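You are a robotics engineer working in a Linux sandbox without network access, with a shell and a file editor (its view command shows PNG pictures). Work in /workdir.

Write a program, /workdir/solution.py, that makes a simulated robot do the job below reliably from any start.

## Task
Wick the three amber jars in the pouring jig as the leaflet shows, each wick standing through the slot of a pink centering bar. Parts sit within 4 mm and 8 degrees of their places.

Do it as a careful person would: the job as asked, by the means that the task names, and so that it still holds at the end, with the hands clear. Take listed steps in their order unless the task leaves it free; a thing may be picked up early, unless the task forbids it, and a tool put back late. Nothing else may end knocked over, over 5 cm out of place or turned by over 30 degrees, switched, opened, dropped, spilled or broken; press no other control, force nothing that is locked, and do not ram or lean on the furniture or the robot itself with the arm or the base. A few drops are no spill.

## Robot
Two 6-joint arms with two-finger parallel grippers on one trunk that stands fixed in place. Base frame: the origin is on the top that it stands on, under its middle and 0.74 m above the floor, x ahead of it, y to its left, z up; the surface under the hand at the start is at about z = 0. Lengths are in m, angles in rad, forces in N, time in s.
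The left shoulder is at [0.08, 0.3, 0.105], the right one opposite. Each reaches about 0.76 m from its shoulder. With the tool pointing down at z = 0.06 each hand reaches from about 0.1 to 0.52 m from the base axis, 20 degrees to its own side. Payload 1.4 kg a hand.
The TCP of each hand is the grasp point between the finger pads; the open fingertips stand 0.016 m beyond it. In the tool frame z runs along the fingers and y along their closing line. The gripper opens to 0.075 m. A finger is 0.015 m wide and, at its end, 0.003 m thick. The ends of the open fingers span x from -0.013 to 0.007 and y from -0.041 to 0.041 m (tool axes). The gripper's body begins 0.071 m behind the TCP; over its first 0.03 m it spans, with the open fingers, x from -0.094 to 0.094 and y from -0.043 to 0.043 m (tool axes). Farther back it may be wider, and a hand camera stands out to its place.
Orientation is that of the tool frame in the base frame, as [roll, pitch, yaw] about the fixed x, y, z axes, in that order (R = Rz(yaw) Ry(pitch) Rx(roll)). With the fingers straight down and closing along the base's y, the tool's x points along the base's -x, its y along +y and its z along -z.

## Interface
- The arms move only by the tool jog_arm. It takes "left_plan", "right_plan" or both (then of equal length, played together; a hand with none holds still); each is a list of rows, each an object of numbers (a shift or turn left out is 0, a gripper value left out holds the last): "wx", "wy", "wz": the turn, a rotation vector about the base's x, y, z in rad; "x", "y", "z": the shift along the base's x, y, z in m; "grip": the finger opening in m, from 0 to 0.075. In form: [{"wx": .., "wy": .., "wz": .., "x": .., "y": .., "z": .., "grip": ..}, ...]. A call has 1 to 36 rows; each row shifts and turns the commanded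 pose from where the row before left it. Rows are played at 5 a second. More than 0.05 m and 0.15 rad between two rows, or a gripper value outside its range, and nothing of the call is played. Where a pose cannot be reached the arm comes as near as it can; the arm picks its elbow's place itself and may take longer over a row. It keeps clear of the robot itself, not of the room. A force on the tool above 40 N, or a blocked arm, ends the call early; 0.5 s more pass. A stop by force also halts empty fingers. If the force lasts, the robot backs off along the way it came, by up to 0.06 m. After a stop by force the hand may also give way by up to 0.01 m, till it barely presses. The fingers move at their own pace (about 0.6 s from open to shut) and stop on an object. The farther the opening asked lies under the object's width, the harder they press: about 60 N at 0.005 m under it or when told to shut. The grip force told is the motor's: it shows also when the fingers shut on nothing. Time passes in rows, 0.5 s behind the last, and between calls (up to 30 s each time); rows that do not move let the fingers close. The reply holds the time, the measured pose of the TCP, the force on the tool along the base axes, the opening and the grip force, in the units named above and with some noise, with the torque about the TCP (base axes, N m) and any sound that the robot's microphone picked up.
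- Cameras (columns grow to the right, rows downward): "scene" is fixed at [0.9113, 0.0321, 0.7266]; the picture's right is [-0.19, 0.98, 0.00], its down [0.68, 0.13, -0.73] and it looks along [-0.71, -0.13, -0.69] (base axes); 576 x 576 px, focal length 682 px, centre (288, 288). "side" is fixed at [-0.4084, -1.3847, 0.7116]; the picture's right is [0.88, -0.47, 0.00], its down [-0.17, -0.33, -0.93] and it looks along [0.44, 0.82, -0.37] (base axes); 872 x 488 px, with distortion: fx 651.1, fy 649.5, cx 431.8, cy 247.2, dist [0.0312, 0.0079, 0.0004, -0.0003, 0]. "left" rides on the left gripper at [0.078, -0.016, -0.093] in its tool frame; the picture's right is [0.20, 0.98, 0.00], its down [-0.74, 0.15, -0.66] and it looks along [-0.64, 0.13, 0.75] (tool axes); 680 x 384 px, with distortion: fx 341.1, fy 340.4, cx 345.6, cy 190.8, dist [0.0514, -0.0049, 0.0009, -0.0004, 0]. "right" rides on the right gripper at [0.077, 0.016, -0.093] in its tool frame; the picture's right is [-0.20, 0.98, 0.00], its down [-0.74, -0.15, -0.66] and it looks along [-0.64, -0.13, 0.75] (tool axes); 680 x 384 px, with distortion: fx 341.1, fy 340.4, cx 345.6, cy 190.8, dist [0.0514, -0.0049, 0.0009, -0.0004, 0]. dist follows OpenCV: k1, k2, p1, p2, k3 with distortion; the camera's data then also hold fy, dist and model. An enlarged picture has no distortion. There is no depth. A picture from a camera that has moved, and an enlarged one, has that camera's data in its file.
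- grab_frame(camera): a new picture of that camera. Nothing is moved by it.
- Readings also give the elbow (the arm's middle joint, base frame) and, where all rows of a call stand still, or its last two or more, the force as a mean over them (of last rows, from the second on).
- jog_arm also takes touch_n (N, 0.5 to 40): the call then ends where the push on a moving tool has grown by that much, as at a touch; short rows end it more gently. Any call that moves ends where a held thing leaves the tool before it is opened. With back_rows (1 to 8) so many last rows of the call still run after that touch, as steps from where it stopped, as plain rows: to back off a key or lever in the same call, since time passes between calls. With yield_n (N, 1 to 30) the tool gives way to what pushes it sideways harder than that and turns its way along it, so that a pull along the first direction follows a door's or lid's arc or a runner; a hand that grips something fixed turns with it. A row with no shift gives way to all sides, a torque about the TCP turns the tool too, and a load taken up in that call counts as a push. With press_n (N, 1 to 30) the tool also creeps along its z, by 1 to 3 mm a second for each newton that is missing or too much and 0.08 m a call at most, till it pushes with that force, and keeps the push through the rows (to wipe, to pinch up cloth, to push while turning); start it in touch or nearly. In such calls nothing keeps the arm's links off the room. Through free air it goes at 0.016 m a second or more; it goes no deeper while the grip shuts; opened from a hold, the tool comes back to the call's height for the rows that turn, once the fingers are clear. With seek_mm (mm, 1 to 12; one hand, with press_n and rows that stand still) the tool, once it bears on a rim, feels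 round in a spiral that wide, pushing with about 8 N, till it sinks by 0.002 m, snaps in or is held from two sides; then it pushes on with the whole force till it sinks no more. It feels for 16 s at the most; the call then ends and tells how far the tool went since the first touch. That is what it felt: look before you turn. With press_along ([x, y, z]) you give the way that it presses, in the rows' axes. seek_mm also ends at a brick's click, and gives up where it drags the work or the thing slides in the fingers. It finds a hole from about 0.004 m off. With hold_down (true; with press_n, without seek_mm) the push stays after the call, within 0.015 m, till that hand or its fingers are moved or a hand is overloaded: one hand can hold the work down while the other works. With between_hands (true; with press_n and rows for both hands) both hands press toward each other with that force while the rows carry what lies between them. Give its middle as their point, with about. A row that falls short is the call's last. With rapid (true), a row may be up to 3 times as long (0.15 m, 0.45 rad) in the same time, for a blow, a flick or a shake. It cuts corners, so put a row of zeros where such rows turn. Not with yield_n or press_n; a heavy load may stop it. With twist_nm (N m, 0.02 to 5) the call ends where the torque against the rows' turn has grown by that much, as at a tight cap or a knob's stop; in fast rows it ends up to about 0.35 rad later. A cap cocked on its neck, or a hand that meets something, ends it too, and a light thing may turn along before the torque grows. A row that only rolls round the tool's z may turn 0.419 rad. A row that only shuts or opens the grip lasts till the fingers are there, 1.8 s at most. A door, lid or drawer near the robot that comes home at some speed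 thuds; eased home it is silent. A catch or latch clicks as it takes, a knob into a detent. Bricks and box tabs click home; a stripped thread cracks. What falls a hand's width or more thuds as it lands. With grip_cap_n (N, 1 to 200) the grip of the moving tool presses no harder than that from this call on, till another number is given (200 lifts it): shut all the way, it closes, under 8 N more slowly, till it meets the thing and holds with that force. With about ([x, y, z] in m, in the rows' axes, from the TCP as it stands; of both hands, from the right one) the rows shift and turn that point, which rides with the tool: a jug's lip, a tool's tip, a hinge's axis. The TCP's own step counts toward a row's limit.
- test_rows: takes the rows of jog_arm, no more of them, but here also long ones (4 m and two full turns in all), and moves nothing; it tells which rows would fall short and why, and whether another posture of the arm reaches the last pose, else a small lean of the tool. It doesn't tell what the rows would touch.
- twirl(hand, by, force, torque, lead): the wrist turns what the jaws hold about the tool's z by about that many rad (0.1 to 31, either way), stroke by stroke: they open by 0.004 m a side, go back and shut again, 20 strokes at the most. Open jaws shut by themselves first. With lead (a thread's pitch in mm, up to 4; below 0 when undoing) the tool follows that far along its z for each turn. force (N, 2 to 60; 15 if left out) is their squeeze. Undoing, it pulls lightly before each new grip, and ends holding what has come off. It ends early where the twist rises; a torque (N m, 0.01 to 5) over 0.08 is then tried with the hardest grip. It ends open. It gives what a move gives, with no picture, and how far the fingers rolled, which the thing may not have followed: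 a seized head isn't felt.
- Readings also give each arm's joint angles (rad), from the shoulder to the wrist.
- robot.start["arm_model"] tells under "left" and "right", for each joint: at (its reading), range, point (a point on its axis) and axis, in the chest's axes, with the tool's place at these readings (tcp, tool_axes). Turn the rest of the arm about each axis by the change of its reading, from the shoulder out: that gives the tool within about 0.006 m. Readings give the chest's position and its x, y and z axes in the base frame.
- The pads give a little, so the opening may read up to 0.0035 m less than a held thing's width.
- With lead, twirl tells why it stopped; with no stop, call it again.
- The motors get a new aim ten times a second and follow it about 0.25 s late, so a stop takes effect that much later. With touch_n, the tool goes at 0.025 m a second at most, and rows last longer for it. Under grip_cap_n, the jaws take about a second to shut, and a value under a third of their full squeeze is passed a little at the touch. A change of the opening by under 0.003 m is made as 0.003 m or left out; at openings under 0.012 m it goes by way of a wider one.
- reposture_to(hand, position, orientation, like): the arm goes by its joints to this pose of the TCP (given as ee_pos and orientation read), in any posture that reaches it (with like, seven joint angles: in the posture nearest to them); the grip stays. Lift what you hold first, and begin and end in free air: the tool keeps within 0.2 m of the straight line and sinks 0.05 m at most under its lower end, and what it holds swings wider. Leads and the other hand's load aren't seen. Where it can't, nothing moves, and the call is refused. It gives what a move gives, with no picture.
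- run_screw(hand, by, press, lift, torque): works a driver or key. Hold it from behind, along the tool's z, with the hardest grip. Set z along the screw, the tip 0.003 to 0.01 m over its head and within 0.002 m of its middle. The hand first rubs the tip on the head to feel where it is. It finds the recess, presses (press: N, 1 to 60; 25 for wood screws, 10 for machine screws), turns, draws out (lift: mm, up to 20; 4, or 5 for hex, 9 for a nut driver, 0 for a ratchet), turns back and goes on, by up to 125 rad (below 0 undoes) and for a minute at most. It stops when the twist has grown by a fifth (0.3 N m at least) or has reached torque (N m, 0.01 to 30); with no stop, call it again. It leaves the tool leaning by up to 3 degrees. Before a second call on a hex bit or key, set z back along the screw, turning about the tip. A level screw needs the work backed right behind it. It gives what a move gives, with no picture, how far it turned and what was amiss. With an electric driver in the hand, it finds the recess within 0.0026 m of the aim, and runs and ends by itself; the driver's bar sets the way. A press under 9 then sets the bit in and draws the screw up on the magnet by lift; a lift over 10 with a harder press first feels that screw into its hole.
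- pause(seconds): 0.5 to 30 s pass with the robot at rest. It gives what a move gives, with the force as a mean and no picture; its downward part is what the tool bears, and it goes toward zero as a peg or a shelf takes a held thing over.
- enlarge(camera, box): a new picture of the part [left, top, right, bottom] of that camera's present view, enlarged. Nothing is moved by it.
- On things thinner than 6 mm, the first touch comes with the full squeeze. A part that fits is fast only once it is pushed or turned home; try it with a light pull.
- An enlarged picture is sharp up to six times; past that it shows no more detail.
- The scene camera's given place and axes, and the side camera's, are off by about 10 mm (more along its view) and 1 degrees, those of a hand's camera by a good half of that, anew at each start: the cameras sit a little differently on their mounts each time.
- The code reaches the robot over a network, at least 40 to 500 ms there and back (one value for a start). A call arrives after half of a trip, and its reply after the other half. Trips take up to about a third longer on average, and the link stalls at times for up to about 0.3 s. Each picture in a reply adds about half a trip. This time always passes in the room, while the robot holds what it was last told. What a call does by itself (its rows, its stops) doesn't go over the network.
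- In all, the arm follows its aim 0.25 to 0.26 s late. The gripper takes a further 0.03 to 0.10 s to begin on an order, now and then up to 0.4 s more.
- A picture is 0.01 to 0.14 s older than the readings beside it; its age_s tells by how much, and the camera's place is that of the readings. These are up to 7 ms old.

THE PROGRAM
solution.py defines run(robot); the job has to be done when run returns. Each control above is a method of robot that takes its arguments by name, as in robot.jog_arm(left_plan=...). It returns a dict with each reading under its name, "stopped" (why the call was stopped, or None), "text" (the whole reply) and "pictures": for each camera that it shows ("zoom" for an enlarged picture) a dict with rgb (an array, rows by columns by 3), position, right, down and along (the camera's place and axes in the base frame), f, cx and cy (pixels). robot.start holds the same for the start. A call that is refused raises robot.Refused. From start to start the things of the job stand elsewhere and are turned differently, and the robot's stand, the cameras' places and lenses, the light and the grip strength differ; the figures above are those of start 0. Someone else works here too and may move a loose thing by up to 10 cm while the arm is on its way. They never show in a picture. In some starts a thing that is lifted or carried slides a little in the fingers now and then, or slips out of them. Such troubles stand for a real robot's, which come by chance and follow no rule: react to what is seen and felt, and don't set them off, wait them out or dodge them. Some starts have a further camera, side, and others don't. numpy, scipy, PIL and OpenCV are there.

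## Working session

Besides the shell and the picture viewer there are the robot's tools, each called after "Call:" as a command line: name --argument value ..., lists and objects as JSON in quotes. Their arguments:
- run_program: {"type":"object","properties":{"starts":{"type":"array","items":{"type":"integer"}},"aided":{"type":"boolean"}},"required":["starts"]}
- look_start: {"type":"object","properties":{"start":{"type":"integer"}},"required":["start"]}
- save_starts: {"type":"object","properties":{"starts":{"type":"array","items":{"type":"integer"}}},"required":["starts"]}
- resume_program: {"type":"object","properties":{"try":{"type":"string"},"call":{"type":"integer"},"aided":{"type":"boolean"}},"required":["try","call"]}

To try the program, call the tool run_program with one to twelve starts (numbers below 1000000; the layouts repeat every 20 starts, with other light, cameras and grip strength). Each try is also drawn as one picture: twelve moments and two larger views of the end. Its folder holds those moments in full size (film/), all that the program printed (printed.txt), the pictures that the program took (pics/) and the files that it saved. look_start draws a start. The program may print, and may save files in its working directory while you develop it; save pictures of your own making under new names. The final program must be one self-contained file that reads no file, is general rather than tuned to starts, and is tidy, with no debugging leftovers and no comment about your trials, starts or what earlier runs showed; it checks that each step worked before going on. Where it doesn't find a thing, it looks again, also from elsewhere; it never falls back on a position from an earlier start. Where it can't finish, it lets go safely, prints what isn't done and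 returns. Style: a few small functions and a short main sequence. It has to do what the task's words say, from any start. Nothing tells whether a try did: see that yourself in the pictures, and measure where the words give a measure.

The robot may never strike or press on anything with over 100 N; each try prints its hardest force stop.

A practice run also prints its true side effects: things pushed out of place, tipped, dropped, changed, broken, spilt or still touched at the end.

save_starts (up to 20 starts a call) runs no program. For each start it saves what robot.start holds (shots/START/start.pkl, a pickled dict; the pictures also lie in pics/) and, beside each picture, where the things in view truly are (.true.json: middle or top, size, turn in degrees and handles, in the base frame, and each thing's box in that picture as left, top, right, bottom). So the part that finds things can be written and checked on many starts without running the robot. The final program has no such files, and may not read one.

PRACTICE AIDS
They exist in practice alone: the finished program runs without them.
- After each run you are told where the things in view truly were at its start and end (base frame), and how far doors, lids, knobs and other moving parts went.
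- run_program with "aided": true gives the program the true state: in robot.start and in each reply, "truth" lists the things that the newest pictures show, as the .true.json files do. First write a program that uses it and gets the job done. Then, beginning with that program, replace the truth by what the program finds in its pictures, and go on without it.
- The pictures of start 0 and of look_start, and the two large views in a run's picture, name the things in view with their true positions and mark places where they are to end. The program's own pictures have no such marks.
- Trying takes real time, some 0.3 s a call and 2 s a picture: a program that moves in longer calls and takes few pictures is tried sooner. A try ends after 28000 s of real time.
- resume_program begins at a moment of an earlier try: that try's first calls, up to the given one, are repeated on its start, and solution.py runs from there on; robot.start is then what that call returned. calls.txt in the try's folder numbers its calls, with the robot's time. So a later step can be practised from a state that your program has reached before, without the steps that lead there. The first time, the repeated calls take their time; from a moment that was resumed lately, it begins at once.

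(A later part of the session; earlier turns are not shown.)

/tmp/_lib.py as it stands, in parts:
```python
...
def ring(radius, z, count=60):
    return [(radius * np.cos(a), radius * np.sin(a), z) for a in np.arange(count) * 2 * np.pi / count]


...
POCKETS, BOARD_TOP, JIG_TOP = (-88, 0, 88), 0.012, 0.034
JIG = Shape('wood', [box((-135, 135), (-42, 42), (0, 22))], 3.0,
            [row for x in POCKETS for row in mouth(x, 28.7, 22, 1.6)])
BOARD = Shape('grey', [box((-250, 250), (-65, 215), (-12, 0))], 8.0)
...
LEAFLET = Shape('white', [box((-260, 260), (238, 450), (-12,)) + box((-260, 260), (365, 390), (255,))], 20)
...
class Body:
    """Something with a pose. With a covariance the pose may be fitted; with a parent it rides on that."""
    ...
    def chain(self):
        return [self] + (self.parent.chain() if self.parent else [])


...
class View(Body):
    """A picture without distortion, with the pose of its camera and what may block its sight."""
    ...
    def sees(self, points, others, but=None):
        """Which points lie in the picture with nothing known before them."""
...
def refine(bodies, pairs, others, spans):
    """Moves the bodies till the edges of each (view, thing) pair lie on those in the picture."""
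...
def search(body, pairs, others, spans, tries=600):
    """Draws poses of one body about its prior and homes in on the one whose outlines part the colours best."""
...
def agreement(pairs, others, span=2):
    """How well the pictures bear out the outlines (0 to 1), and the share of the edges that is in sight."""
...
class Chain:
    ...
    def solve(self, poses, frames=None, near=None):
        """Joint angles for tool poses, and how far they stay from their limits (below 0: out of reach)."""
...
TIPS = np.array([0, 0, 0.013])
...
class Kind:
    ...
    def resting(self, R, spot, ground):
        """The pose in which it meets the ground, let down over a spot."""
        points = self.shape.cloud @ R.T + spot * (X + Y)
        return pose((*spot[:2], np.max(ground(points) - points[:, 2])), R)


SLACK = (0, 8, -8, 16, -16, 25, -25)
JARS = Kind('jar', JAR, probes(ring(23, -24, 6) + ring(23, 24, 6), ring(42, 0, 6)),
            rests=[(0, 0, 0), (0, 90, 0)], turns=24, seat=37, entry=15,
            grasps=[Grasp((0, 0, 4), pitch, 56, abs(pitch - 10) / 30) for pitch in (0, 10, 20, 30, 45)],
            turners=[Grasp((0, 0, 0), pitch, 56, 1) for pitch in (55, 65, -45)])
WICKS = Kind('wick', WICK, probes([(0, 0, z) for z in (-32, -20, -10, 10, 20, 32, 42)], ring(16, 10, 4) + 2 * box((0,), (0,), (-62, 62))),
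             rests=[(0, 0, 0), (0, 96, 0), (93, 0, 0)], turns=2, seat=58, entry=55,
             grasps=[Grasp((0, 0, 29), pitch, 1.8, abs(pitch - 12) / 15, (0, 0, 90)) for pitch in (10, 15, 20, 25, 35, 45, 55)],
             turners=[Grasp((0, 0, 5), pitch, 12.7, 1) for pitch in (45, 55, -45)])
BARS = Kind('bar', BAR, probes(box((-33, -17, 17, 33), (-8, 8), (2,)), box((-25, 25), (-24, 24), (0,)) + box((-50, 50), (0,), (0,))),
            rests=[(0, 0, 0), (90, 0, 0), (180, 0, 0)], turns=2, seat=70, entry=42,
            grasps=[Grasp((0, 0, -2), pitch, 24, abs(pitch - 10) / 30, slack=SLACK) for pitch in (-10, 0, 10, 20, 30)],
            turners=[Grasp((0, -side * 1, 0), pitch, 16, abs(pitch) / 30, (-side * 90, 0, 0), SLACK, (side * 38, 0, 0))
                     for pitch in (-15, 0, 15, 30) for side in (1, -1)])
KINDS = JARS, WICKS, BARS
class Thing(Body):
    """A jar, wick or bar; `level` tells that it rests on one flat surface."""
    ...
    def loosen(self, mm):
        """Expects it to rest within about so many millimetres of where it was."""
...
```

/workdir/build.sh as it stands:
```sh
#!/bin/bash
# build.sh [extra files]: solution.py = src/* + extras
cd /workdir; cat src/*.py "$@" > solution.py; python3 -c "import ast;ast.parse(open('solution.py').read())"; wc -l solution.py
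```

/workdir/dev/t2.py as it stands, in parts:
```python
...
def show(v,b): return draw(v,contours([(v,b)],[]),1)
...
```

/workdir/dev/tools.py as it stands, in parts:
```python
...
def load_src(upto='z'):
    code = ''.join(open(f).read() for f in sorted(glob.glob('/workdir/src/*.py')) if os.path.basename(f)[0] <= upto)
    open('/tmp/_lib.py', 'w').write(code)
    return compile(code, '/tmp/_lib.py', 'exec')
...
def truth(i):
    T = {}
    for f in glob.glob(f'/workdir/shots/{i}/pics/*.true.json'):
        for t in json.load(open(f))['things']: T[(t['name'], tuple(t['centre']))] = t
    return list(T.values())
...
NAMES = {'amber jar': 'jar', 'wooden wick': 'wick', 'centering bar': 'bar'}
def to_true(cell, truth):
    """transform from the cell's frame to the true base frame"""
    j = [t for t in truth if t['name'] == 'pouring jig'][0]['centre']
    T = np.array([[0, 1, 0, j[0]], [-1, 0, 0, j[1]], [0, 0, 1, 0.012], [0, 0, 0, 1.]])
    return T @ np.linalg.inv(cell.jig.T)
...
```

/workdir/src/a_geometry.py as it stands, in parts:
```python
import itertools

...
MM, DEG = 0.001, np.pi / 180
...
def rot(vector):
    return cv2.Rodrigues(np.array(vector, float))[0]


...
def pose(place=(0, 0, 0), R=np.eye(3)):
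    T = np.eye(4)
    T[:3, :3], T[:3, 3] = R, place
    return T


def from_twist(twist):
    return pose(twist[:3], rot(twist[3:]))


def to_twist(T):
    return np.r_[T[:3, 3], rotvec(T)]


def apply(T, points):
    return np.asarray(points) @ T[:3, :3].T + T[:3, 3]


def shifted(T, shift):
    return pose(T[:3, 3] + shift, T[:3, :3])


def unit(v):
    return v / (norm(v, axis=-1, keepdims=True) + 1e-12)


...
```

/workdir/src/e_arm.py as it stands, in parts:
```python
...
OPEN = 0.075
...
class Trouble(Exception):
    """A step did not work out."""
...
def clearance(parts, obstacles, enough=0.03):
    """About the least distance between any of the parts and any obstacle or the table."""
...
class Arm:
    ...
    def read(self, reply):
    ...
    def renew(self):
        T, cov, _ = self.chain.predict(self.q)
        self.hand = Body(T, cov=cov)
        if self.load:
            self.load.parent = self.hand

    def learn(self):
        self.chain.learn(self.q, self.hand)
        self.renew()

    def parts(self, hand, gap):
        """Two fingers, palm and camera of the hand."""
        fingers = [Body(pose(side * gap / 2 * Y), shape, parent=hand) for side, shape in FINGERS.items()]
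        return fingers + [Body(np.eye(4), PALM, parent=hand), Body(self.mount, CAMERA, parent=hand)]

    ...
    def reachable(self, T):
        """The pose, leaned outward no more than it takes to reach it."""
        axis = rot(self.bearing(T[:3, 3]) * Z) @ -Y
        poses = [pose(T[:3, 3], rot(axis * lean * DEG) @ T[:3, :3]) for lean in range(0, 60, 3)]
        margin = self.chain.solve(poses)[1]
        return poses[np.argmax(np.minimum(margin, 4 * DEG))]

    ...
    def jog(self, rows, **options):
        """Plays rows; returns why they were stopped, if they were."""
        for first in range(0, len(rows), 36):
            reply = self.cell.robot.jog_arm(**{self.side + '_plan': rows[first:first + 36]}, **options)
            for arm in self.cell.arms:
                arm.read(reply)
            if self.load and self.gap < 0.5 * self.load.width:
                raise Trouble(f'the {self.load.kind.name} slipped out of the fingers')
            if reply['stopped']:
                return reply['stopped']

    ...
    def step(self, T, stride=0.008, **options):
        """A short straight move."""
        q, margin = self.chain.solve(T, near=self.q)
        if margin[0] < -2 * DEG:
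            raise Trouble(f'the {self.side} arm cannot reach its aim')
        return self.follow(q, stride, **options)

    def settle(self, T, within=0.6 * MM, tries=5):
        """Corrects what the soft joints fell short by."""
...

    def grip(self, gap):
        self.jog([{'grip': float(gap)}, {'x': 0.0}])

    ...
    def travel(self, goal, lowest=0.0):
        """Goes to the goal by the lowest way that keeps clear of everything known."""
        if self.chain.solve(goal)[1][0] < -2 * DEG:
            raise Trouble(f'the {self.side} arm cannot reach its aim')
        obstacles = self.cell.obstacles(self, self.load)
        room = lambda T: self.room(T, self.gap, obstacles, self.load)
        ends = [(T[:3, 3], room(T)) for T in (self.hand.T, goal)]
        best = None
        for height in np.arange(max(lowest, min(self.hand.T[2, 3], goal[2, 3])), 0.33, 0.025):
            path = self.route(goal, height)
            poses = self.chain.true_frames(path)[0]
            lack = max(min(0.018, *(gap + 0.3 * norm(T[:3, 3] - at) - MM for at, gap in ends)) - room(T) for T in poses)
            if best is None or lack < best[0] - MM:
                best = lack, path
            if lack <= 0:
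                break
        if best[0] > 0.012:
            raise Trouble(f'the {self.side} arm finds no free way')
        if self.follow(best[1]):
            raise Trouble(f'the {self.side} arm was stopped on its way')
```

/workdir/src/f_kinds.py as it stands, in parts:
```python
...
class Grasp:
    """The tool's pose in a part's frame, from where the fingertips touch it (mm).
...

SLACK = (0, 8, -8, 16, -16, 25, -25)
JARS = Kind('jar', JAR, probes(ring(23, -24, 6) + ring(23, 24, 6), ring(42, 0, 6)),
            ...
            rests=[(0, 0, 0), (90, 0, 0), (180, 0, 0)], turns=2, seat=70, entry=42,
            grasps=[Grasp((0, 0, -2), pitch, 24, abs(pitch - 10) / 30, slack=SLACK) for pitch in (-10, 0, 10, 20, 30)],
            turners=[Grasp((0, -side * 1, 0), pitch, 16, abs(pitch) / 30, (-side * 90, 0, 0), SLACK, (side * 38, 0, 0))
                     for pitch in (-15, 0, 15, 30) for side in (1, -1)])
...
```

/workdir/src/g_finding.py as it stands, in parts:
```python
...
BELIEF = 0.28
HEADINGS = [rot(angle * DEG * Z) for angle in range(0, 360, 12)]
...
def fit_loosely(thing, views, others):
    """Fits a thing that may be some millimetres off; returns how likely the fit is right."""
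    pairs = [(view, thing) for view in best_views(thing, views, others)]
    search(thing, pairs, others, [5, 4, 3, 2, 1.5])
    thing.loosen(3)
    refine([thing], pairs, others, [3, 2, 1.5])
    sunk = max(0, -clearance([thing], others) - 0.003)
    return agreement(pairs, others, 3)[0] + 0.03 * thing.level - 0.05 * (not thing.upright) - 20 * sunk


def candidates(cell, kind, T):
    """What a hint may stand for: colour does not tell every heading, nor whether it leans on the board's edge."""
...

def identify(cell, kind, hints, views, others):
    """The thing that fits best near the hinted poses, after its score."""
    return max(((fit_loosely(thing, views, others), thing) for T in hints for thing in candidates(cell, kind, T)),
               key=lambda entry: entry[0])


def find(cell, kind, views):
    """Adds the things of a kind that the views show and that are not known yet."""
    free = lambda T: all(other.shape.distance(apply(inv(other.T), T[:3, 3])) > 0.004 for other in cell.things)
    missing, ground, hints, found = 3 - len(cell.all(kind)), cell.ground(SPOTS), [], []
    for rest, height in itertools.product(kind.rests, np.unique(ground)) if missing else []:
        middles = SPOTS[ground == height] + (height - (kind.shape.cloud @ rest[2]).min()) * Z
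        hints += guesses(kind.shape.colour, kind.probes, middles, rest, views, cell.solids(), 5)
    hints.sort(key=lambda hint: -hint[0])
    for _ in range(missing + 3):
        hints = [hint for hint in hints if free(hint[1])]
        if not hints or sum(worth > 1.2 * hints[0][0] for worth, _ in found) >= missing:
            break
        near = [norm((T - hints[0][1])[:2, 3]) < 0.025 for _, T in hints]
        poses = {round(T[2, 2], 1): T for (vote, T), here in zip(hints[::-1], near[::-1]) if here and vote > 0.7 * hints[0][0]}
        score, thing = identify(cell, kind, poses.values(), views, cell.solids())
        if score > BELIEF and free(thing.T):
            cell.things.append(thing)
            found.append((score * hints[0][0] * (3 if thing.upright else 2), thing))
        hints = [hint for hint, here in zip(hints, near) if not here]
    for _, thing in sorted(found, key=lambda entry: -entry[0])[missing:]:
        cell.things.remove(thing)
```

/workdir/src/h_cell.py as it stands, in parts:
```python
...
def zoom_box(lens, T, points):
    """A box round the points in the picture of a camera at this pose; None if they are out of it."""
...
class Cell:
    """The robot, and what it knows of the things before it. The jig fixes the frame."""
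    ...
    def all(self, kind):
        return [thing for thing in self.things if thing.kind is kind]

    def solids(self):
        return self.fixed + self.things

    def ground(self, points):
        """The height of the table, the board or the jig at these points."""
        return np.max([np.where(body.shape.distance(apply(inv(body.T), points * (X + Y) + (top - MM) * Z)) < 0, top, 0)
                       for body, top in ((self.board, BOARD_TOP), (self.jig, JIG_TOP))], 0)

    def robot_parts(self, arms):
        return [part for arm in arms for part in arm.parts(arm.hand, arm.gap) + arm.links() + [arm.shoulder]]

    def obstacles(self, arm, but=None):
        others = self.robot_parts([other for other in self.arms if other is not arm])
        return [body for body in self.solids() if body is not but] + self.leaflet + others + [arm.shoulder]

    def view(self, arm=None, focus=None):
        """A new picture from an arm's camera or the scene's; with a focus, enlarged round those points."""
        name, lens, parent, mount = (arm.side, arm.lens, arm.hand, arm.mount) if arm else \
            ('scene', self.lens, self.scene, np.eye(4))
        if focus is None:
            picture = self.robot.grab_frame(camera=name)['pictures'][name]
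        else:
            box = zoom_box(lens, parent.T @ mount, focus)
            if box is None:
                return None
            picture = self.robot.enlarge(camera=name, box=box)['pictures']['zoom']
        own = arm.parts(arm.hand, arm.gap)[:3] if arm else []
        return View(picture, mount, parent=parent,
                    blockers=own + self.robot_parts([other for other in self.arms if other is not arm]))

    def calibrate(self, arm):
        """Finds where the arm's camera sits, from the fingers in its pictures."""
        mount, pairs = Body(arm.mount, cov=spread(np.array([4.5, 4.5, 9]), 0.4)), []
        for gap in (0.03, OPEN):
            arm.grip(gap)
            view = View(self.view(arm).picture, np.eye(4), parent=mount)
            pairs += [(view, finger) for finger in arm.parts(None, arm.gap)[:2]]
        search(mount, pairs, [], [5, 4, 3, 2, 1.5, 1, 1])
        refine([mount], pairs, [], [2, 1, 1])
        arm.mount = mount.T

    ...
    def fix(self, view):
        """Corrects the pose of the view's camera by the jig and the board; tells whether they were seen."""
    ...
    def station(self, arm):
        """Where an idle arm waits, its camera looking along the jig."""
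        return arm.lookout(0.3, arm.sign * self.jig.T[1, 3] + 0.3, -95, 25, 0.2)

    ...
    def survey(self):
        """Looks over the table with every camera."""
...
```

```bash
cd /workdir; python3 - <<'E'
s=open('src/g_finding.py').read()
s=s.replace('''    sunk = max(0, -clearance([thing], others) - 0.003)
    return agreement(pairs, others, 3)[0] + 0.03 * thing.level - 0.05 * (not thing.upright) - 20 * sunk
''','''    return agreement(pairs, others, 3)[0]
''')
s=s.replace("returns how likely the fit is right.","returns how well it then agrees.")
a=s.index('def identify'); b=s.index('def find(cell')
s=s[:a]+'''def plausibility(cell, thing):
    """Favours things that stand upright and level, and that neither float nor sink in."""
    points = apply(thing.T, thing.shape.cloud)
    off = points[:, 2].min() - cell.ground(thing.T[None, :3, 3] if thing.level else points).min()
    return 0.03 * thing.level - 0.05 * (not thing.upright) - 25 * max(0, abs(off) - 0.002)


def identify(cell, kind, hints, views):
    """The thing that fits best near the hinted poses, after its score."""
    return max(((fit_loosely(thing, views, cell.solids()) + plausibility(cell, thing), thing)
                for T in hints for thing in candidates(cell, kind, T)), key=lambda entry: entry[0])


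'''+s[b:]
s=s.replace("identify(cell, kind, poses.values(), views, cell.solids())","identify(cell, kind, poses.values(), views)")
open('src/g_finding.py','w').write(s)

s=open('src/e_arm.py').read()
s=s.replace("self.gap < 0.5 * self.load.width","self.gap < 0.7 * self.load.grasp.width - 0.004")
s=s.replace('''    def grip(self, gap):''','''    def advance(self, T, stride=0.005):
        """Goes straight to T in short steps and stops where something holds it back; returns how far short it is."""
        start, lag = self.hand.T, 0
        way = to_twist(inv(start) @ T)
        count = int(norm(way[:3]) / stride) + 1
        short = lambda aim: (aim - self.hand.T)[:3, 3] @ unit((T - start)[:3, 3])
        for k in range(1, count + 4):
            aim = start @ from_twist(way * min(1, k / count))
            stopped = self.step(aim)
            lag += short(aim)
            if stopped or lag > 0.009 or k >= count and short(T) < 0.6 * MM:
                break
        return short(T)

    def grip(self, gap):''')
open('src/e_arm.py','w').write(s)

s=open('src/h_cell.py').read()
a=s.index("    def view(self"); b=s.index("    def calibrate")
s=s[:a]+'''    def view(self, arm=None, focus=None):
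        """A new picture from an arm's camera or the scene's; with a focus, enlarged round those points if they show."""
        name, lens, parent, mount = (arm.side, arm.lens, arm.hand, arm.mount) if arm else \\
            ('scene', self.lens, self.scene, np.eye(4))
        blockers = self.robot_parts([other for other in self.arms if other is not arm])
        blockers += arm.parts(arm.hand, arm.gap)[:3] if arm else []
        if focus is None:
            return View(self.robot.grab_frame(camera=name)['pictures'][name], mount, parent=parent, blockers=blockers)
        box = zoom_box(lens, parent.T @ mount, focus)
        if box and View(lens, mount, parent=parent, blockers=blockers).sees(focus, self.leaflet).mean() > 0.2:
            return View(self.robot.enlarge(camera=name, box=box)['pictures']['zoom'], mount, parent=parent, blockers=blockers)

'''+s[b:]
s=s.replace('''    def robot_parts(self, arms):''','''    def places(self, kind):
        return [self.jig.T @ pose((x * MM, 0, kind.seat)) for x in POCKETS]

    def at(self, place):
        """The things that stand in or over the same pocket."""
        return [thing for thing in self.things if thing.parent is None and norm((thing.T - place)[:2, 3]) < 0.02]

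    def robot_parts(self, arms):''')
s+='''
    def refresh(self, arm):
        """Checks the arm's pose against the jig; returns the view."""
        view = self.view(arm)
        if self.fix(view):
            arm.learn()
            view.parent = arm.hand
        return view

    def look(self, arm, things):
        """Fits the cameras and the things to close pictures; returns how well each thing agrees."""
        focus = np.vstack([apply(thing.T, 1.35 * thing.shape.cloud) for thing in things])
        views = [view for view in (self.view(source, focus) for source in (*self.arms, None)) if view]
        own = {thing: [(view, thing) for view in views] for thing in things}
        for thing in things:
            search(thing, own[thing], self.solids(), [4, 3, 2, 1.5], 400)
        eyes = [other.hand for other in self.arms] + [self.scene]
        refine(eyes + things, list(itertools.product(views, things + [self.jig, self.board])), self.solids(), [3, 2, 1.5, 1])
        scores = [agreement(own[thing], self.solids())[0] for thing in things]
        if min(scores) > BELIEF:
            arm.chain.learn(arm.q, arm.hand)
        self.scene.local = self.scene.prior
        for other in self.arms:
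            other.renew()
        return scores
'''
open('src/h_cell.py','w').write(s)
E
cat > src/i_planning.py <<'E'
# ---------------------------------------------------------------- planning

BACK, HOVER = 0.045, 0.009
Move = namedtuple('Move', 'cost arm thing grasp take goal entry')


def backed(T, distance=BACK):
    return T @ pose(-distance * Z)


def easiest(arm, costs, poses, before, gap, obstacles):
    """Of tool poses the one that the arm takes best, coming from the pose before it: its cost and index."""
    q, margin = arm.chain.solve([*poses, *map(before, poses)])
    margin = margin.reshape(2, -1).min(0)
    reach = norm(np.array(poses)[:, :2, 3] - arm.chain.points[0, :2], axis=1)
    costs = costs + 0.15 * q[:len(poses), 5] ** 2 + 3 * reach ** 2 + np.maximum(0, 2 - margin / (6 * DEG)) ** 2
    best = np.inf, 0
    for i in np.argsort(costs):
        if margin[i] > 2 * DEG and costs[i] < best[0]:
            room = min(arm.room(T, gap, obstacles) for T in (poses[i], before(poses[i])))
            if room > MM:
                best = min(best, (costs[i] + max(0, 2 - room / 0.006) ** 2, i))
    return best


def taking(cell, arm, thing, grasp):
    """The cost of this grasp, and the tool's pose for it in the thing's frame."""
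    costs, takes = zip(*[(cost, turn @ T) for cost, T in grasp.takes for turn in thing.kind.turns])
    cost, i = easiest(arm, np.array(costs), [thing.T @ T for T in takes], backed, grasp.gap, cell.obstacles(arm, [thing]))
    return cost, takes[i]


def leaving(cell, arm, grasp, goals, entry, but):
    """The cost of bringing a part to the easiest of the goals, and that goal."""
    cost, i = easiest(arm, 0, [goal @ grasp.T for goal in goals], lambda T: shifted(T, (entry + HOVER) * Z),
                      grasp.width + 0.01, cell.obstacles(arm, but))
    return cost, goals[i]


def direct_moves(cell, kind, things, places):
    """For each thing and each place the easiest move between them."""
    table = [[Move(np.inf, *[None] * 6) for _ in places] for _ in things]
    for arm, grasp in itertools.product(cell.arms, kind.grasps):
        takes = [taking(cell, arm, thing, grasp) for thing in things]
        goals = [leaving(cell, arm, grasp, [place @ turn for turn in kind.turns], kind.entry, cell.at(place)) for place in places]
        for (row, thing, (there, take)), (k, (here, goal)) in itertools.product(zip(table, things, takes), enumerate(goals)):
            if there + here < row[k].cost:
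                row[k] = Move(there + here, arm, thing, grasp, take, goal, kind.entry)
    return table


def free_spots(cell, thing):
    """Level spots on the board before the jig, the roomiest first."""
    spots = apply(cell.jig.T, np.array(box(range(-160, 161, 40), (100, 130, 160), (0,))) * MM)
    others = np.array([other.T[:3, 3] for other in cell.things if other is not thing] + [[0, 0, 1]])
    room = norm(spots[:, None, :2] - others[:, :2], axis=2).min(1)
    return spots[np.argsort(0.2 * norm(spots - spots.mean(0), axis=1) - np.minimum(room, 0.11))[:4]]


def relay(cell, thing):
    """A move that stands the thing upright on a free spot, where it is easier to take."""
    kind, best = thing.kind, Move(np.inf, *[None] * 6)
    for arm, grasp in itertools.product(cell.arms, kind.grasps if thing.upright else kind.turners):
        there, take = taking(cell, arm, thing, grasp)
        if there < best.cost:
            goals = [kind.resting(R @ grasp.down[:3, :3], spot, cell.ground) for spot in free_spots(cell, thing) for R in HEADINGS]
            here, goal = leaving(cell, arm, grasp, goals, 0, [thing])
            if there + here < best.cost:
                best = Move(there + here, arm, thing, grasp, take, goal, 0)
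    return best


def plan(cell, kind, things, places):
    """The next move toward filling the places with the things."""
    table = direct_moves(cell, kind, things, places)
    pairings = [[row[k] for row, k in zip(table, order)] for order in itertools.permutations(range(len(places)))]
    move = min(min(pairings, key=lambda moves: sum(min(move.cost, 30) for move in moves)), key=lambda move: move.cost)
    if move.cost > 20:
        move = min([move._replace(cost=move.cost - 15)] + [relay(cell, thing) for thing in things], key=lambda move: move.cost)
    if np.isinf(move.cost):
        raise Trouble(f'no {kind.name} can be taken where it lies')
    return move


E
cat > src/j_handling.py <<'E'
# ---------------------------------------------------------------- handling

def misfit(thing, place):
    """How far a thing is from a place, as a share of what is allowed."""
    off = inv(place) @ thing.T
    turn = 0 if thing.kind is JARS else np.arcsin(min(1, abs(off[1, 0])))
    return max(norm(off[:3, 3]) / 0.004, max(np.arccos(min(1, off[2, 2])), turn) / (8 * DEG))


def sight(cell, arm, thing, mm):
    """Measures a resting thing anew."""
    thing.loosen(mm)
    if cell.look(arm, [thing])[0] < BELIEF:
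        cell.things.remove(thing)
        raise Trouble(f'the {thing.kind.name} is not where it was')


def pick(cell, move):
    arm, thing, grasp = move.arm, move.thing, move.grasp
    arm.grip(grasp.gap)
    arm.travel(backed(thing.T @ move.take), 0.13)
    cell.refresh(arm)
    for mm in (5, 2):
        sight(cell, arm, thing, mm)
        arm.settle(backed(thing.T @ move.take, BACK - 0.008))
    if arm.advance(thing.T @ move.take, 0.008) > 0.004:
        raise Trouble(f'the fingers met something beside the {thing.kind.name}')
    arm.grip(0)
    if abs(arm.gap - grasp.width + 0.0015) > 0.005:
        raise Trouble(f'the fingers did not get the {thing.kind.name}')
    arm.load, thing.grasp = thing, grasp
    thing.grip(arm.hand, inv(grasp.T), 3)


def put(cell, move):
    arm, thing = move.arm, move.thing
    tool = lambda T: T @ inv(thing.local)
    below = cell.at(move.goal) if move.entry else []
    wicks = [other for other in below if other.kind is WICKS]
    over = shifted(move.goal, (move.entry + HOVER) * Z)
    arm.travel(tool(shifted(over, 0.003 * Z)))
    cell.refresh(arm)
    for mm in (3, 1, 1):
        thing.grip(arm.hand, thing.local, mm)
        for other in below:
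            other.loosen(1)
        if cell.look(arm, [thing] + below)[0] < BELIEF:
            raise Trouble(f'the {thing.kind.name} is no longer in the fingers')
        for wick in wicks:
            over[:2, 3] = apply(wick.T, 0.046 * Z)[:2]
        miss = norm((over - thing.T)[:2, 3])
        arm.settle(tool(over))
        if miss < MM and mm < 3:
            break
    if wicks:
        arm.advance(tool(shifted(over, -0.02 * Z)))
    if arm.advance(tool(move.goal)) > 0.004:
        arm.step(tool(over))
        raise Trouble(f'the {thing.kind.name} does not go down')
    release(arm)
    thing.level = True
    if not move.entry:
        thing.local = thing.kind.resting(move.goal[:3, :3] @ move.grasp.down[:3, :3].T, thing.T[:3, 3], cell.ground)
    sight(cell, arm, thing, 2 if move.entry else 7)


def release(arm):
    thing, arm.load = arm.load, None
    thing.loosen(2)
    arm.grip(min(OPEN, thing.grasp.width + 0.011))
    arm.step(backed(arm.hand.T, 0.012))
    arm.step(arm.reachable(backed(arm.hand.T, BACK - 0.012)), 0.012)


E
cat > src/k_main.py <<'E'
# ---------------------------------------------------------------- the job

def run(robot):
    cell = Cell(robot)
    cell.start()
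    views = cell.survey()
    for kind in KINDS:
        find(cell, kind, views)
    for kind in KINDS:
        for _ in range(5):
            places = [place for place in cell.places(kind) if all(misfit(thing, place) > 0.8 for thing in cell.all(kind))]
            things = [thing for thing in cell.all(kind) if all(misfit(thing, place) > 0.8 for place in cell.places(kind))]
            if not things:
                break
            move = plan(cell, kind, things, places)
            pick(cell, move)
            put(cell, move)
            move.arm.travel(cell.station(move.arm), 0.17)
            cell.refresh(move.arm)
E
sed -i 's/^import itertools$/import itertools\nfrom collections import namedtuple/' src/a_geometry.py
python3 - <<'E'
s=open('/workdir/src/h_cell.py').read()
s=s.replace("def obstacles(self, arm, but=None):","def obstacles(self, arm, but):").replace("if body is not but] + self.leaflet","if body not in but] + self.leaflet")
s=s.rstrip('\n')+'\n\n\n'
open('/workdir/src/h_cell.py','w').write(s)
s=open('/workdir/src/e_arm.py').read()
s=s.replace("self.cell.obstacles(self, self.load)","self.cell.obstacles(self, [self.load])")
open('/workdir/src/e_arm.py','w').write(s)
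E
cat > dev/t16.py <<'E'
"""Plans through whole layouts from the truth, without pictures."""
from tools import *
exec(load_src('k'))
import time
def things_of(c,tr):
    out=[]
    for t in tr:
        k={'jar':JARS,'wick':WICKS,'bar':BARS}.get(NAMES.get(t['name']))
        if not k: continue
        p=np.array(t['centre']); R=rot(Z*t['yaw']*DEG)
        if t['tilt']>80: R=R@rot(X*np.pi/2)
        elif t['tilt']>3:
            ar=np.array(ring(.05,0)); h=c.ground(p+ar); d=unit((h.max()-h)@ar); R=rot(np.cross(Z,d)*t['tilt']*DEG)@R
        out.append(Thing(k,pose(p,R),t['tilt']<3 or t['tilt']>80))
    return out
def make(n):
    class R: start=pickle.load(open(f'../shots/{n}/start.pkl','rb'))
    c=Cell(R); tr=truth(n); j=[t for t in tr if t['name']=='pouring jig'][0]['centre']
    c.jig=Body(pose([j[0],j[1],.012],rot([0,0,-np.pi/2])),JIG); c.board,c.leaflet=Body(c.jig.T,BOARD),[Body(c.jig.T,LEAFLET)]; c.fixed+=[c.jig,c.board]
    for a in c.arms:
        a.q=a.chain.solve(c.station(a))[0][0]; a.renew()
    c.things=things_of(c,tr); return c
if __name__=='__main__':
  for n in map(int,sys.argv[1:]):
    c=make(n); o=[]; t0=time.time()
    for kind in KINDS:
        for _ in range(5):
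            places = [place for place in c.places(kind) if all(misfit(thing, place) > 0.8 for thing in c.all(kind))]
            things = [thing for thing in c.all(kind) if all(misfit(thing, place) > 0.8 for place in c.places(kind))]
            if not things: break
            try: m=plan(c,kind,things,places)
            except Trouble as e: o.append(str(e)); break
            gs=kind.grasps+kind.turners
            o.append('%s%s%s g%d %.1f'%(m.arm.side[0].upper(),kind.name[0],'' if m.entry else '*RELAY',gs.index(m.grasp),m.cost))
            m.thing.local=m.goal if m.entry else kind.resting(m.goal[:3,:3]@m.grasp.down[:3,:3].T,m.goal[:3,3],c.ground)
    print(n,'%.0fs'%(time.time()-t0),' | '.join(o),flush=True)
E
cd dev; export OMP_NUM_THREADS=1; (python3 t16.py 0 1 2 3 4 5 6 7 8 9 > /tmp/a.txt 2>&1 &); python3 t16.py 10 11 12 13 14 15 16 17 18 19; sleep 5; cat /tmp/a.txt
```

```text
10 5s Lj g1 0.5 | Lj g1 0.9 | Lj g1 0.9 | Lw g1 1.1 | Rw g1 1.4 | Lw g2 1.7 | Rb g3 2.3 | Rb g2 2.6 | Rb g3 3.6
11 6s Lj g1 0.4 | Lj g1 0.7 | Lj g1 1.1 | Lw g1 1.1 | Rw g1 1.4 | Lw g2 1.7 | Rb g2 2.6 | Lb g2 4.9 | Rb g2 5.0
12 6s Lj g1 0.4 | Lj g1 0.7 | Lj g1 1.1 | Lw g1 1.1 | Rw g1 1.4 | Lw g2 1.7 | Rb g2 2.4 | Rb g2 2.8 | no bar can be taken where it lies
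13 6s Lj g1 0.4 | Lj g1 0.7 | Lj g1 1.0 | Lw g1 1.1 | Rw g1 1.4 | Lw g2 1.7 | Rb g2 2.4 | Rb g3 2.4 | Lb g3 3.5
14 5s Lj g1 0.6 | Lj g1 0.9 | Rj g2 1.4 | Rw g1 1.0 | Rw g1 1.3 | Rw g3 1.9 | Rb g2 0.9 | Rb g2 2.1 | Lb g3 3.7
15 5s Lj g1 0.6 | Rj g1 0.7 | Lj g1 0.9 | Rw g1 1.0 | Rw g1 1.3 | Rw g3 1.9 | Rb g2 2.1 | Rb g2 2.5 | Rb g2 2.6
16 5s Lj g1 0.5 | Lj g1 0.6 | Lj g1 1.0 | Lw g1 1.1 | Rw g1 1.4 | Lw g2 1.7 | Rb g2 2.6 | Rb g3 3.3 | no bar can be taken where it lies
17 5s Lj g1 0.5 | Lj g1 0.8 | Rj g2 1.5 | Lw g1 1.1 | Rw g1 1.4 | Lw g2 1.7 | Rb g2 1.9 | Rb g2 2.2 | Lb g2 2.2
18 5s Lj g1 0.6 | Lj g1 1.1 | Rj g2 1.2 | Rw g1 1.0 | Rw g1 1.3 | Rw g3 1.9 | Rb g2 2.2 | Rb g1 2.6 | Rb g2 3.0
19 5s Lj g1 0.3 | Lj g1 0.5 | Rj g1 0.7 | Lw g1 0.9 | Lw g1 1.2 | Rw g2 2.0 | Rb g2 2.3 | Lb g2 2.4 | no bar can be taken where it lies
0 6s Lj g1 0.6 | Lj g1 0.9 | Rj g2 1.2 | Rw g1 1.0 | Rw g1 1.3 | Rw g3 1.9 | Rb g2 2.4 | Rb g2 2.5 | no bar can be taken where it lies
1 7s Lj g1 0.6 | Rj g1 0.8 | Rj g2 1.4 | Rw g1 1.0 | Rw g1 1.3 | Rw g3 1.9 | Rb g2 1.9 | Rb g2 2.3 | no bar can be taken where it lies
2 6s Lj g1 0.5 | Lj g1 0.9 | Lj g1 1.4 | Rw g1 1.0 | Lw g2 1.6 | Rw g2 1.7 | Rb g2 2.1 | Rb g2 2.3 | Rb g3 3.6
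3 6s Lj g1 0.6 | Rj g1 0.5 | Rj g1 0.9 | Rw g1 1.2 | Lw g2 1.5 | Rw g2 1.6 | Rb g2 2.0 | Rb g2 2.4 | no bar can be taken where it lies
4 5s Lj g1 0.5 | Lj g1 0.9 | Lj g2 1.5 | Lw g1 1.1 | Rw g1 1.4 | Lw g2 1.7 | Rb g2 2.3 | Rb g2 2.3 | Rb g3 3.1
5 6s Lj g1 0.5 | Lj g1 0.7 | Lj g1 0.9 | Lw g1 1.1 | Rw g1 1.4 | Lw g2 1.7 | Rb g2 2.6 | Rb g2 2.7 | Rb*RELAY g0 6.4 | Lb g2 2.5
6 5s Lj g1 0.5 | Rj g1 0.7 | Lj g1 1.0 | Rw g1 0.9 | Rw g1 1.3 | Lw g3 2.1 | Rb g2 1.4 | Rb g2 2.2 | Rb g2 2.4
7 6s Lj g1 0.4 | Lj g1 0.9 | Rj g2 1.3 | Lw g1 1.1 | Rw g1 1.4 | Lw g2 1.7 | Rb g2 2.8 | Rb g2 2.9 | no bar can be taken where it lies
8 5s Rj g1 0.5 | Lj g1 0.6 | Rj g1 0.9 | Rw g1 0.9 | Rw g1 1.0 | Rw g2 1.4 | Rb g2 2.1 | Rb g2 2.3 | no bar can be taken where it lies
9 5s Lj g1 0.4 | Rj g1 0.5 | Lj g1 0.7 | Rw g1 1.2 | Lw g2 1.5 | Rw g2 1.6 | Rb g2 1.8 | Rb g2 2.4 | Rb g2 3.0
```

```bash
cd /workdir/dev; export OMP_NUM_THREADS=1; cat > t17.py <<'E'
from t16 import *
for n in map(int,sys.argv[1:]):
    c=make(n)
    for k in (JARS,WICKS):
        for t,p in zip(c.all(k),c.places(k)): t.local=p
    for th in c.all(BARS):
        gs=BARS.grasps if th.upright else BARS.turners
        costs=[taking(c,a,th,g)[0] for a in c.arms for g in gs]
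        if min(costs)<5 and th.upright: continue
        print(n,'jig',c.jig.T[:2,3],'bar',th.T[:3,3]*1000,'yaw %.0f tilt %.0f'%(np.degrees(np.arctan2(th.T[1,0],th.T[0,0])),np.degrees(np.arccos(th.T[2,2]))),'min cost %.1f'%min(costs))
        rows=[]
        for a in c.arms:
            ob=c.obstacles(a,[th])
            for gi,g in enumerate(gs):
                for ti,(cost,T) in enumerate(g.takes):
                    for tu in BARS.turns:
                        P=th.T@tu@T; q,m=a.chain.solve([P,backed(P)])
                        if m.min()>-0.3:
                            parts=a.parts(Body(P),g.gap)
                            rooms=[(min(clearance([p],[o]) for o in ob),i) for i,p in enumerate(parts)]
                            r,i=min(rooms); o=min(ob,key=lambda o:clearance([parts[i]],[o]))
                            nm=[k for k,v in globals().items() if v is o.shape][:1]
                            rows.append((min(m.min()/DEG,r/MM),'%s g%d s%d margin %.0f(j%d) room %.1f part%d %s'%(a.side,gi,SLACK[ti],m.min()/DEG,np.minimum(q-a.chain.limits[:,0],a.chain.limits[:,1]-q).min(0).argmin(),r/MM,i,nm)))
        for r in sorted(rows,reverse=True)[:4]: print('     ',r[1])
E
python3 t17.py 12 16 19 0 1 3 7 8 5
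```

```text
12 jig [0.28 0.03] bar [ 255. -237.    8.] yaw -179 tilt 0 min cost inf
      right g1 s16 margin 28(j3) room -1.0 part1 ['TRUNK']
      right g0 s16 margin 21(j3) room -1.9 part1 ['TRUNK']
      right g2 s16 margin 34(j2) room -2.1 part1 ['TRUNK']
      right g1 s-16 margin 21(j3) room -2.6 part0 ['BOARD']
16 jig [0.28 0.03] bar [ 194. -216.    8.] yaw -83 tilt 0 min cost inf
      right g1 s16 margin 13(j5) room -1.0 part1 ['TRUNK']
      right g1 s-16 margin 23(j2) room -1.0 part0 ['TRUNK']
      right g0 s16 margin 14(j2) room -1.9 part1 ['TRUNK']
      right g0 s-16 margin 26(j3) room -1.9 part0 ['TRUNK']
19 jig [0.23 0.08] bar [ 167. -191.    8.] yaw -11 tilt 0 min cost inf
      right g1 s16 margin 24(j2) room -1.0 part1 ['TRUNK']
      right g0 s16 margin 25(j3) room -1.9 part1 ['TRUNK']
      right g0 s-16 margin 13(j2) room -1.9 part0 ['TRUNK']
      right g0 s-8 margin 17(j2) room -2.0 part1 ['BOARD']
0 jig [ 0.28 -0.07] bar [ 224. -346.   12.] yaw -9 tilt 90 min cost 1.7
      right g0 s8 margin 14(j3) room 5.3 part0 ['BOARD']
      right g2 s16 margin 21(j3) room 5.1 part1 ['TRUNK']
      right g2 s8 margin 23(j3) room 5.1 part0 ['BOARD']
      right g0 s0 margin 15(j3) room 4.4 part0 ['BOARD']
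1 jig [ 0.28 -0.07] bar [ 193. -331.   12.] yaw -43 tilt 90 min cost 2.6
      right g6 s8 margin 14(j2) room 4.6 part1 ['TRUNK']
      right g4 s8 margin 22(j2) room 4.5 part0 ['BOARD']
      right g6 s0 margin 17(j2) room 4.0 part0 ['BOARD']
      right g0 s16 margin 18(j3) room 3.8 part1 ['TRUNK']
3 jig [ 0.23 -0.02] bar [ 147. -169.    8.] yaw 83 tilt 0 min cost inf
      right g0 s-16 margin 22(j3) room -1.9 part0 ['TRUNK']
      left g2 s16 margin 25(j3) room -2.1 part1 ['TRUNK']
      left g3 s16 margin 45(j3) room -3.1 part1 ['TRUNK']
      right g1 s-16 margin 26(j3) room -3.2 part3 ['SHOULDER']
7 jig [0.28 0.03] bar [191. -33.  12.] yaw -94 tilt 90 min cost 2.7
      right g3 s-16 margin 29(j3) room 4.3 part1 ['BOARD']
      left g2 s16 margin 26(j3) room 4.3 part0 ['BOARD']
      left g0 s16 margin 4(j3) room 3.8 part1 ['TRUNK']
      right g7 s-8 margin 35(j2) room 3.8 part1 ['BOARD']
8 jig [ 0.23 -0.12] bar [ 137. -312.   12.] yaw 85 tilt 90 min cost 2.5
      right g1 s-8 margin 11(j3) room 5.3 part2 ['SHOULDER']
      right g3 s-16 margin 8(j3) room 4.8 part0 ['BOARD']
      right g1 s-16 margin 10(j3) room 3.8 part0 ['TRUNK']
      right g4 s16 margin 5(j3) room 3.5 part1 ['TRUNK']
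```

```bash
cd /workdir; python3 - <<'E'
s=open('src/f_kinds.py').read()
s=s.replace('''grasps=[Grasp((0, 0, -2), pitch, 24, abs(pitch - 10) / 30, slack=SLACK) for pitch in (-10, 0, 10, 20, 30)],''',
'''grasps=[Grasp((0, 0, z), pitch, 24, abs(pitch - 10) / 30 + max(z, 0), slack=SLACK)
                    for pitch in (-10, 0, 10, 20, 30) for z in (-1.5, 1.5)],''')
s=s.replace("Grasp((0, -side * 1, 0), pitch, 16","Grasp((0, side * 3, 0), pitch, 16")
s=s.replace("SLACK = (0, 8, -8, 16, -16, 25, -25)","SLACK = (0, 7, -7, 14, -14, 21, -21)")
open('src/f_kinds.py','w').write(s)
E
cd dev; export OMP_NUM_THREADS=1; python3 - <<'E'
from t16 import *
for g in BARS.turners[2:4]:
    print('tool z in bar',g.T[:3,2],'touch',apply(g.T,TIPS)*1000, 'down: tool z',(g.down@g.T)[:3,2])
E
python3 t16.py 12 16 19 0 1 3 7 8 5 | cut -d'|' -f7-
```

```text
tool z in bar [ 0. -1. -0.] touch [0. 3. 0.] down: tool z [ 0.   -0.79 -0.62]
tool z in bar [ 0.  1. -0.] touch [ 0. -3.  0.] down: tool z [ 0.    0.79 -0.62]
 Rb g4 2.8 | Rb g6 2.9 | Rb g5 7.2
 Rb g4 3.0 | Rb g6 3.6 | Rb g5 7.3
 Lb g4 2.2 | Rb g6 3.1 | Rb g5 7.2
 Rb g4 2.2 | Rb g4 2.3 | Rb*RELAY g14 12.1 | Rb g4 3.0
 Rb g4 1.8 | Rb g4 2.1 | Rb*RELAY g14 5.8 | Rb g4 3.0
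 Rb g4 1.8 | Rb g4 2.2 | Lb g5 7.6
 Rb g4 2.6 | Rb g4 2.7 | Rb*RELAY g13 5.0 | Lb g4 2.9
 Rb g4 1.9 | Rb g4 2.1 | Rb*RELAY g11 6.0 | Rb g2 2.6
 Rb g4 2.4 | Rb g4 2.6 | Lb g7 5.9
```

```bash
cd /workdir; cat > dev/logger.py <<'E'

# ---- dev only: log to dbg.txt
_DBG = []
def dbg(*a):
    _DBG.append(' '.join(str(x) for x in a))
    if globals().get('ECHO'): print(_DBG[-1], flush=True)
    else: open('dbg.txt', 'a').write(_DBG[-1] + '\n')
_NAMES = {'amber jar': 'jar', 'wooden wick': 'wick', 'centering bar': 'bar'}
def _n(cell): return '#%d' % (cell.robot.i if getattr(type(cell.robot), 'replay', 0) else len(cell.robot.log))
def _truth(cell):
    tr = cell.robot.truth or []
    for t in tr:
        if t['name'] == 'pouring jig': cell._jig = t['centre']
    return tr
def _err(cell, thing):
    tr = _truth(cell)
    if not hasattr(cell, '_jig'): return ''
    j = cell._jig
    T = np.array([[0, 1, 0, j[0]], [-1, 0, 0, j[1]], [0, 0, 1, 0.012], [0, 0, 0, 1.]]) @ inv(cell.jig.T) @ thing.T
    ts = [t for t in tr if _NAMES.get(t['name']) == thing.kind.name]
    if not ts: return 'unseen'
    t = min(ts, key=lambda t: norm(T[:3, 3] - t['centre'])); d = (T[:3, 3] - t['centre']) * 1000
    if norm(d) > 25: return 'FAR(%.0f %.0f %.0f)' % tuple(T[:3, 3] * 1000)
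    yaw = np.degrees(np.arctan2(T[1, 0], T[0, 0])); tilt = np.degrees(np.arccos(np.clip(T[2, 2], -1, 1)))
    return 'err(%.1f %.1f %.1f' % tuple(d) + ('' if thing.kind is JARS else ' y%.0f' % ((yaw - t['yaw'] + 90) % 180 - 90)) + ' t%.0f/%d z%.0f)' % (tilt, t['tilt'], t['centre'][2] * 1000)
def _tw(T): return '[%.1f %.1f %.1f|%.1f %.1f %.1f]' % tuple(to_twist(T) / ([MM] * 3 + [DEG] * 3))
def _wrap(owner, name):
    def deco(f):
        old = owner[name] if isinstance(owner, dict) else getattr(owner, name)
        new = lambda *a, **k: f(old, *a, **k)
        if isinstance(owner, dict): owner[name] = new
        else: setattr(owner, name, new)
    return deco
@_wrap(Cell, 'look')
def _(old, cell, arm, things, *a, **k):
    h0, l0, n0 = arm.hand.T, [t.local for t in things], _n(cell)
    r = old(cell, arm, things, *a, **k)
    dbg(n0, '  look hand', _tw(inv(h0) @ arm.hand.T), *['| %s %.2f %s %s' % (t.kind.name, s, _err(cell, t), 'held' + _tw(t.local @ t.grasp.T) if t.parent else 'd' + _tw(inv(l) @ t.local)) for t, s, l in zip(things, r, l0)])
    return r
@_wrap(Cell, 'fix')
def _(old, cell, view):
    h0 = view.parent.T; r = old(cell, view); _truth(cell)
    dbg(_n(cell), '  fix', r, _tw(inv(h0) @ view.parent.T)); return r
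@_wrap(Arm, 'advance')
def _(old, arm, T, *a, **k):
    n0 = _n(arm.cell)
    r = old(arm, T, *a, **k); dbg(n0, _n(arm.cell), '  advance short %.1f' % (r / MM), _tw(inv(T) @ arm.hand.T)); return r
@_wrap(Arm, 'settle')
def _(old, arm, T, *a, **k):
    n0 = _n(arm.cell)
    r = old(arm, T, *a, **k); dbg(n0, _n(arm.cell), '  settle', _tw(inv(T) @ arm.hand.T)); return r
@_wrap(Arm, 'grip')
def _(old, arm, gap, *a, **k):
    h0 = arm.hand.T
    r = old(arm, gap, *a, **k); dbg(_n(arm.cell), '  grip %.1f -> %.1f' % (gap / MM, arm.gap / MM), _tw(inv(h0) @ arm.hand.T)); return r
@_wrap(Arm, 'jog')
def _(old, arm, *a, **k):
    r = old(arm, *a, **k)
    if r: dbg(_n(arm.cell), '  STOPPED', r)
    return r
@_wrap(globals(), 'plan')
def _(old, cell, kind, *a):
    m = old(cell, kind, *a)
    dbg(_n(cell), 'PLAN', m.arm.side, kind.name, (m.thing.T[:3, 3] * 1000).round(), '->', (m.goal[:3, 3] * 1000).round(), 'relay' * (not m.entry), 'g%d cost %.1f' % ((kind.grasps + kind.turners).index(m.grasp), m.cost)); return m
@_wrap(globals(), 'find')
def _(old, cell, kind, views):
    known = cell.all(kind); r = old(cell, kind, views)
    if len(known) < 3: dbg(_n(cell), 'FIND', kind.name, len(known), '->', len(cell.all(kind)), *[_err(cell, t) for t in cell.all(kind) if t not in known])
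    return r
_tinit = Trouble.__init__
def _trouble(self, *a):
    _tinit(self, *a); dbg('TROUBLE', *a)
Trouble.__init__ = _trouble
E
./build.sh dev/logger.py dev/recorder.py
```

```text
1327 solution.py
```

Call:
run_program --starts '[2,6]' --aided true

```text
start 2: the program ran to its end; ended at 160 s after 85 calls; force stops 0; side effects: none; picture: runs/009_start2/film.png
truly, at the start (base frame, m): amber jar middle [0.285, 0.18, 0.042], turned -90.0 degrees; wooden wick middle [0.395, 0.015, 0.058], turned -82.0 degrees; centering bar middle [0.252, -0.304, 0.008], turned 0.0 degrees; amber jar middle [0.391, 0.121, 0.042], turned 41.0 degrees; wooden wick middle [0.395, -0.045, 0.058], turned -100.0 degrees; centering bar middle [0.242, -0.223, 0.02], turned 106.0 degrees; amber jar middle [0.476, 0.134, 0.042], turned -1.0 degrees; wooden wick middle [0.395, -0.105, 0.058], turned -87.0 degrees; centering bar middle [0.478, -0.242, 0.02], turned 62.0 degrees; yellow tea towel middle [0.363, -0.442, 0.008], its own corners [[0.211, -0.397, 0.001], [0.213, -0.528, 0.001], [0.258, -0.487, 0.006], [0.424, -0.334, 0.001]], 35% lying open; wicking board middle [0.355, -0.02, 0.01], turned -90.0 degrees; pouring jig middle [0.28, -0.02, 0.023], turned -90.0 degrees; leaflet middle [0.628, -0.031, 0.133], turned -89.0 degrees
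truly, at the end (base frame, m): amber jar middle [0.28, 0.069, 0.048], turned -114.0 degrees; wooden wick middle [0.395, 0.015, 0.058], turned -82.0 degrees; centering bar middle [0.252, -0.304, 0.008], turned 0.0 degrees; amber jar middle [0.372, 0.182, 0.042], turned 42.0 degrees; wooden wick middle [0.395, -0.045, 0.058], turned -100.0 degrees; centering bar middle [0.242, -0.223, 0.02], turned 106.0 degrees; amber jar middle [0.476, 0.134, 0.042], turned -1.0 degrees; wooden wick middle [0.395, -0.105, 0.058], turned -87.0 degrees; centering bar middle [0.478, -0.242, 0.02], turned 62.0 degrees; wicking board middle [0.355, -0.02, 0.01], turned -90.0 degrees; pouring jig middle [0.28, -0.02, 0.023], turned -90.0 degrees; yellow tea towel middle [0.363, -0.442, 0.008], its own corners [[0.211, -0.397, 0.001], [0.213, -0.528, 0.001], [0.258, -0.487, 0.006], [0.424, -0.334, 0.001]], 35% lying open; leaflet middle [0.628, -0.031, 0.133], turned -89.0 degrees
Traceback (most recent call last):
  File "solution.py", line 1323, in run
    try: _run(rec)
         ~~~~^^^^^
  File "solution.py", line 1224, in run
    pick(cell, move)
    ~~~~^^^^^^^^^^^^
  File "solution.py", line 1158, in pick
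    sight(cell, arm, thing, mm)
    ~~~~~^^^^^^^^^^^^^^^^^^^^^^
  File "solution.py", line 1149, in sight
    raise Trouble(f'the {thing.kind.name} is not where it was')
<run_path>.Trouble: the jar is not where it was
cpu 38 s, calls 85, pictures 39

start 6: the program ran to its end; ended at 118 s after 32 calls; force stops 0; side effects: none; picture: runs/009_start6/film.png
truly, at the start (base frame, m): amber jar middle [0.299, 0.211, 0.03], turned 106.0 degrees; wooden wick middle [0.345, -0.035, 0.058], turned -82.0 degrees; centering bar middle [0.275, -0.282, 0.02], turned -119.0 degrees; amber jar middle [0.412, 0.07, 0.042], turned 21.0 degrees; wooden wick middle [0.345, -0.095, 0.058], turned -100.0 degrees; centering bar middle [0.176, -0.335, 0.015], turned -60.0 degrees; amber jar middle [0.426, -0.052, 0.042], turned -9.0 degrees; wooden wick middle [0.345, -0.155, 0.058], turned -87.0 degrees; centering bar middle [0.409, -0.33, 0.017], turned 66.0 degrees; yellow tea towel middle [0.313, -0.492, 0.008], its own corners [[0.161, -0.447, 0.001], [0.163, -0.578, 0.001], [0.208, -0.537, 0.006], [0.374, -0.384, 0.001]], 35% lying open; wicking board middle [0.305, -0.07, 0.01], turned -90.0 degrees; leaflet middle [0.575, -0.07, 0.133], turned -90.0 degrees; pouring jig middle [0.23, -0.07, 0.023], turned -90.0 degrees
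truly, at the end (base frame, m): amber jar middle [0.364, 0.237, 0.03], turned 109.0 degrees; wooden wick middle [0.345, -0.035, 0.058], turned -82.0 degrees; centering bar middle [0.275, -0.282, 0.02], turned -119.0 degrees; amber jar middle [0.412, 0.07, 0.042], turned 21.0 degrees; wooden wick middle [0.345, -0.095, 0.058], turned -100.0 degrees; centering bar middle [0.176, -0.335, 0.015], turned -60.0 degrees; amber jar middle [0.426, -0.052, 0.042], turned -9.0 degrees; wooden wick middle [0.345, -0.155, 0.058], turned -87.0 degrees; centering bar middle [0.409, -0.33, 0.017], turned 66.0 degrees; yellow tea towel middle [0.313, -0.492, 0.008], its own corners [[0.161, -0.447, 0.001], [0.163, -0.578, 0.001], [0.208, -0.537, 0.006], [0.374, -0.384, 0.001]], 35% lying open; wicking board middle [0.305, -0.07, 0.01], turned -90.0 degrees; pouring jig middle [0.23, -0.07, 0.023], turned -90.0 degrees; leaflet middle [0.575, -0.07, 0.133], turned -90.0 degrees
Traceback (most recent call last):
  File "solution.py", line 1323, in run
    try: _run(rec)
         ~~~~^^^^^
  File "solution.py", line 1224, in run
    pick(cell, move)
    ~~~~^^^^^^^^^^^^
  File "solution.py", line 1158, in pick
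    sight(cell, arm, thing, mm)
    ~~~~~^^^^^^^^^^^^^^^^^^^^^^
  File "solution.py", line 1149, in sight
    raise Trouble(f'the {thing.kind.name} is not where it was')
<run_path>.Trouble: the jar is not where it was
cpu 36 s, calls 32, pictures 16
```

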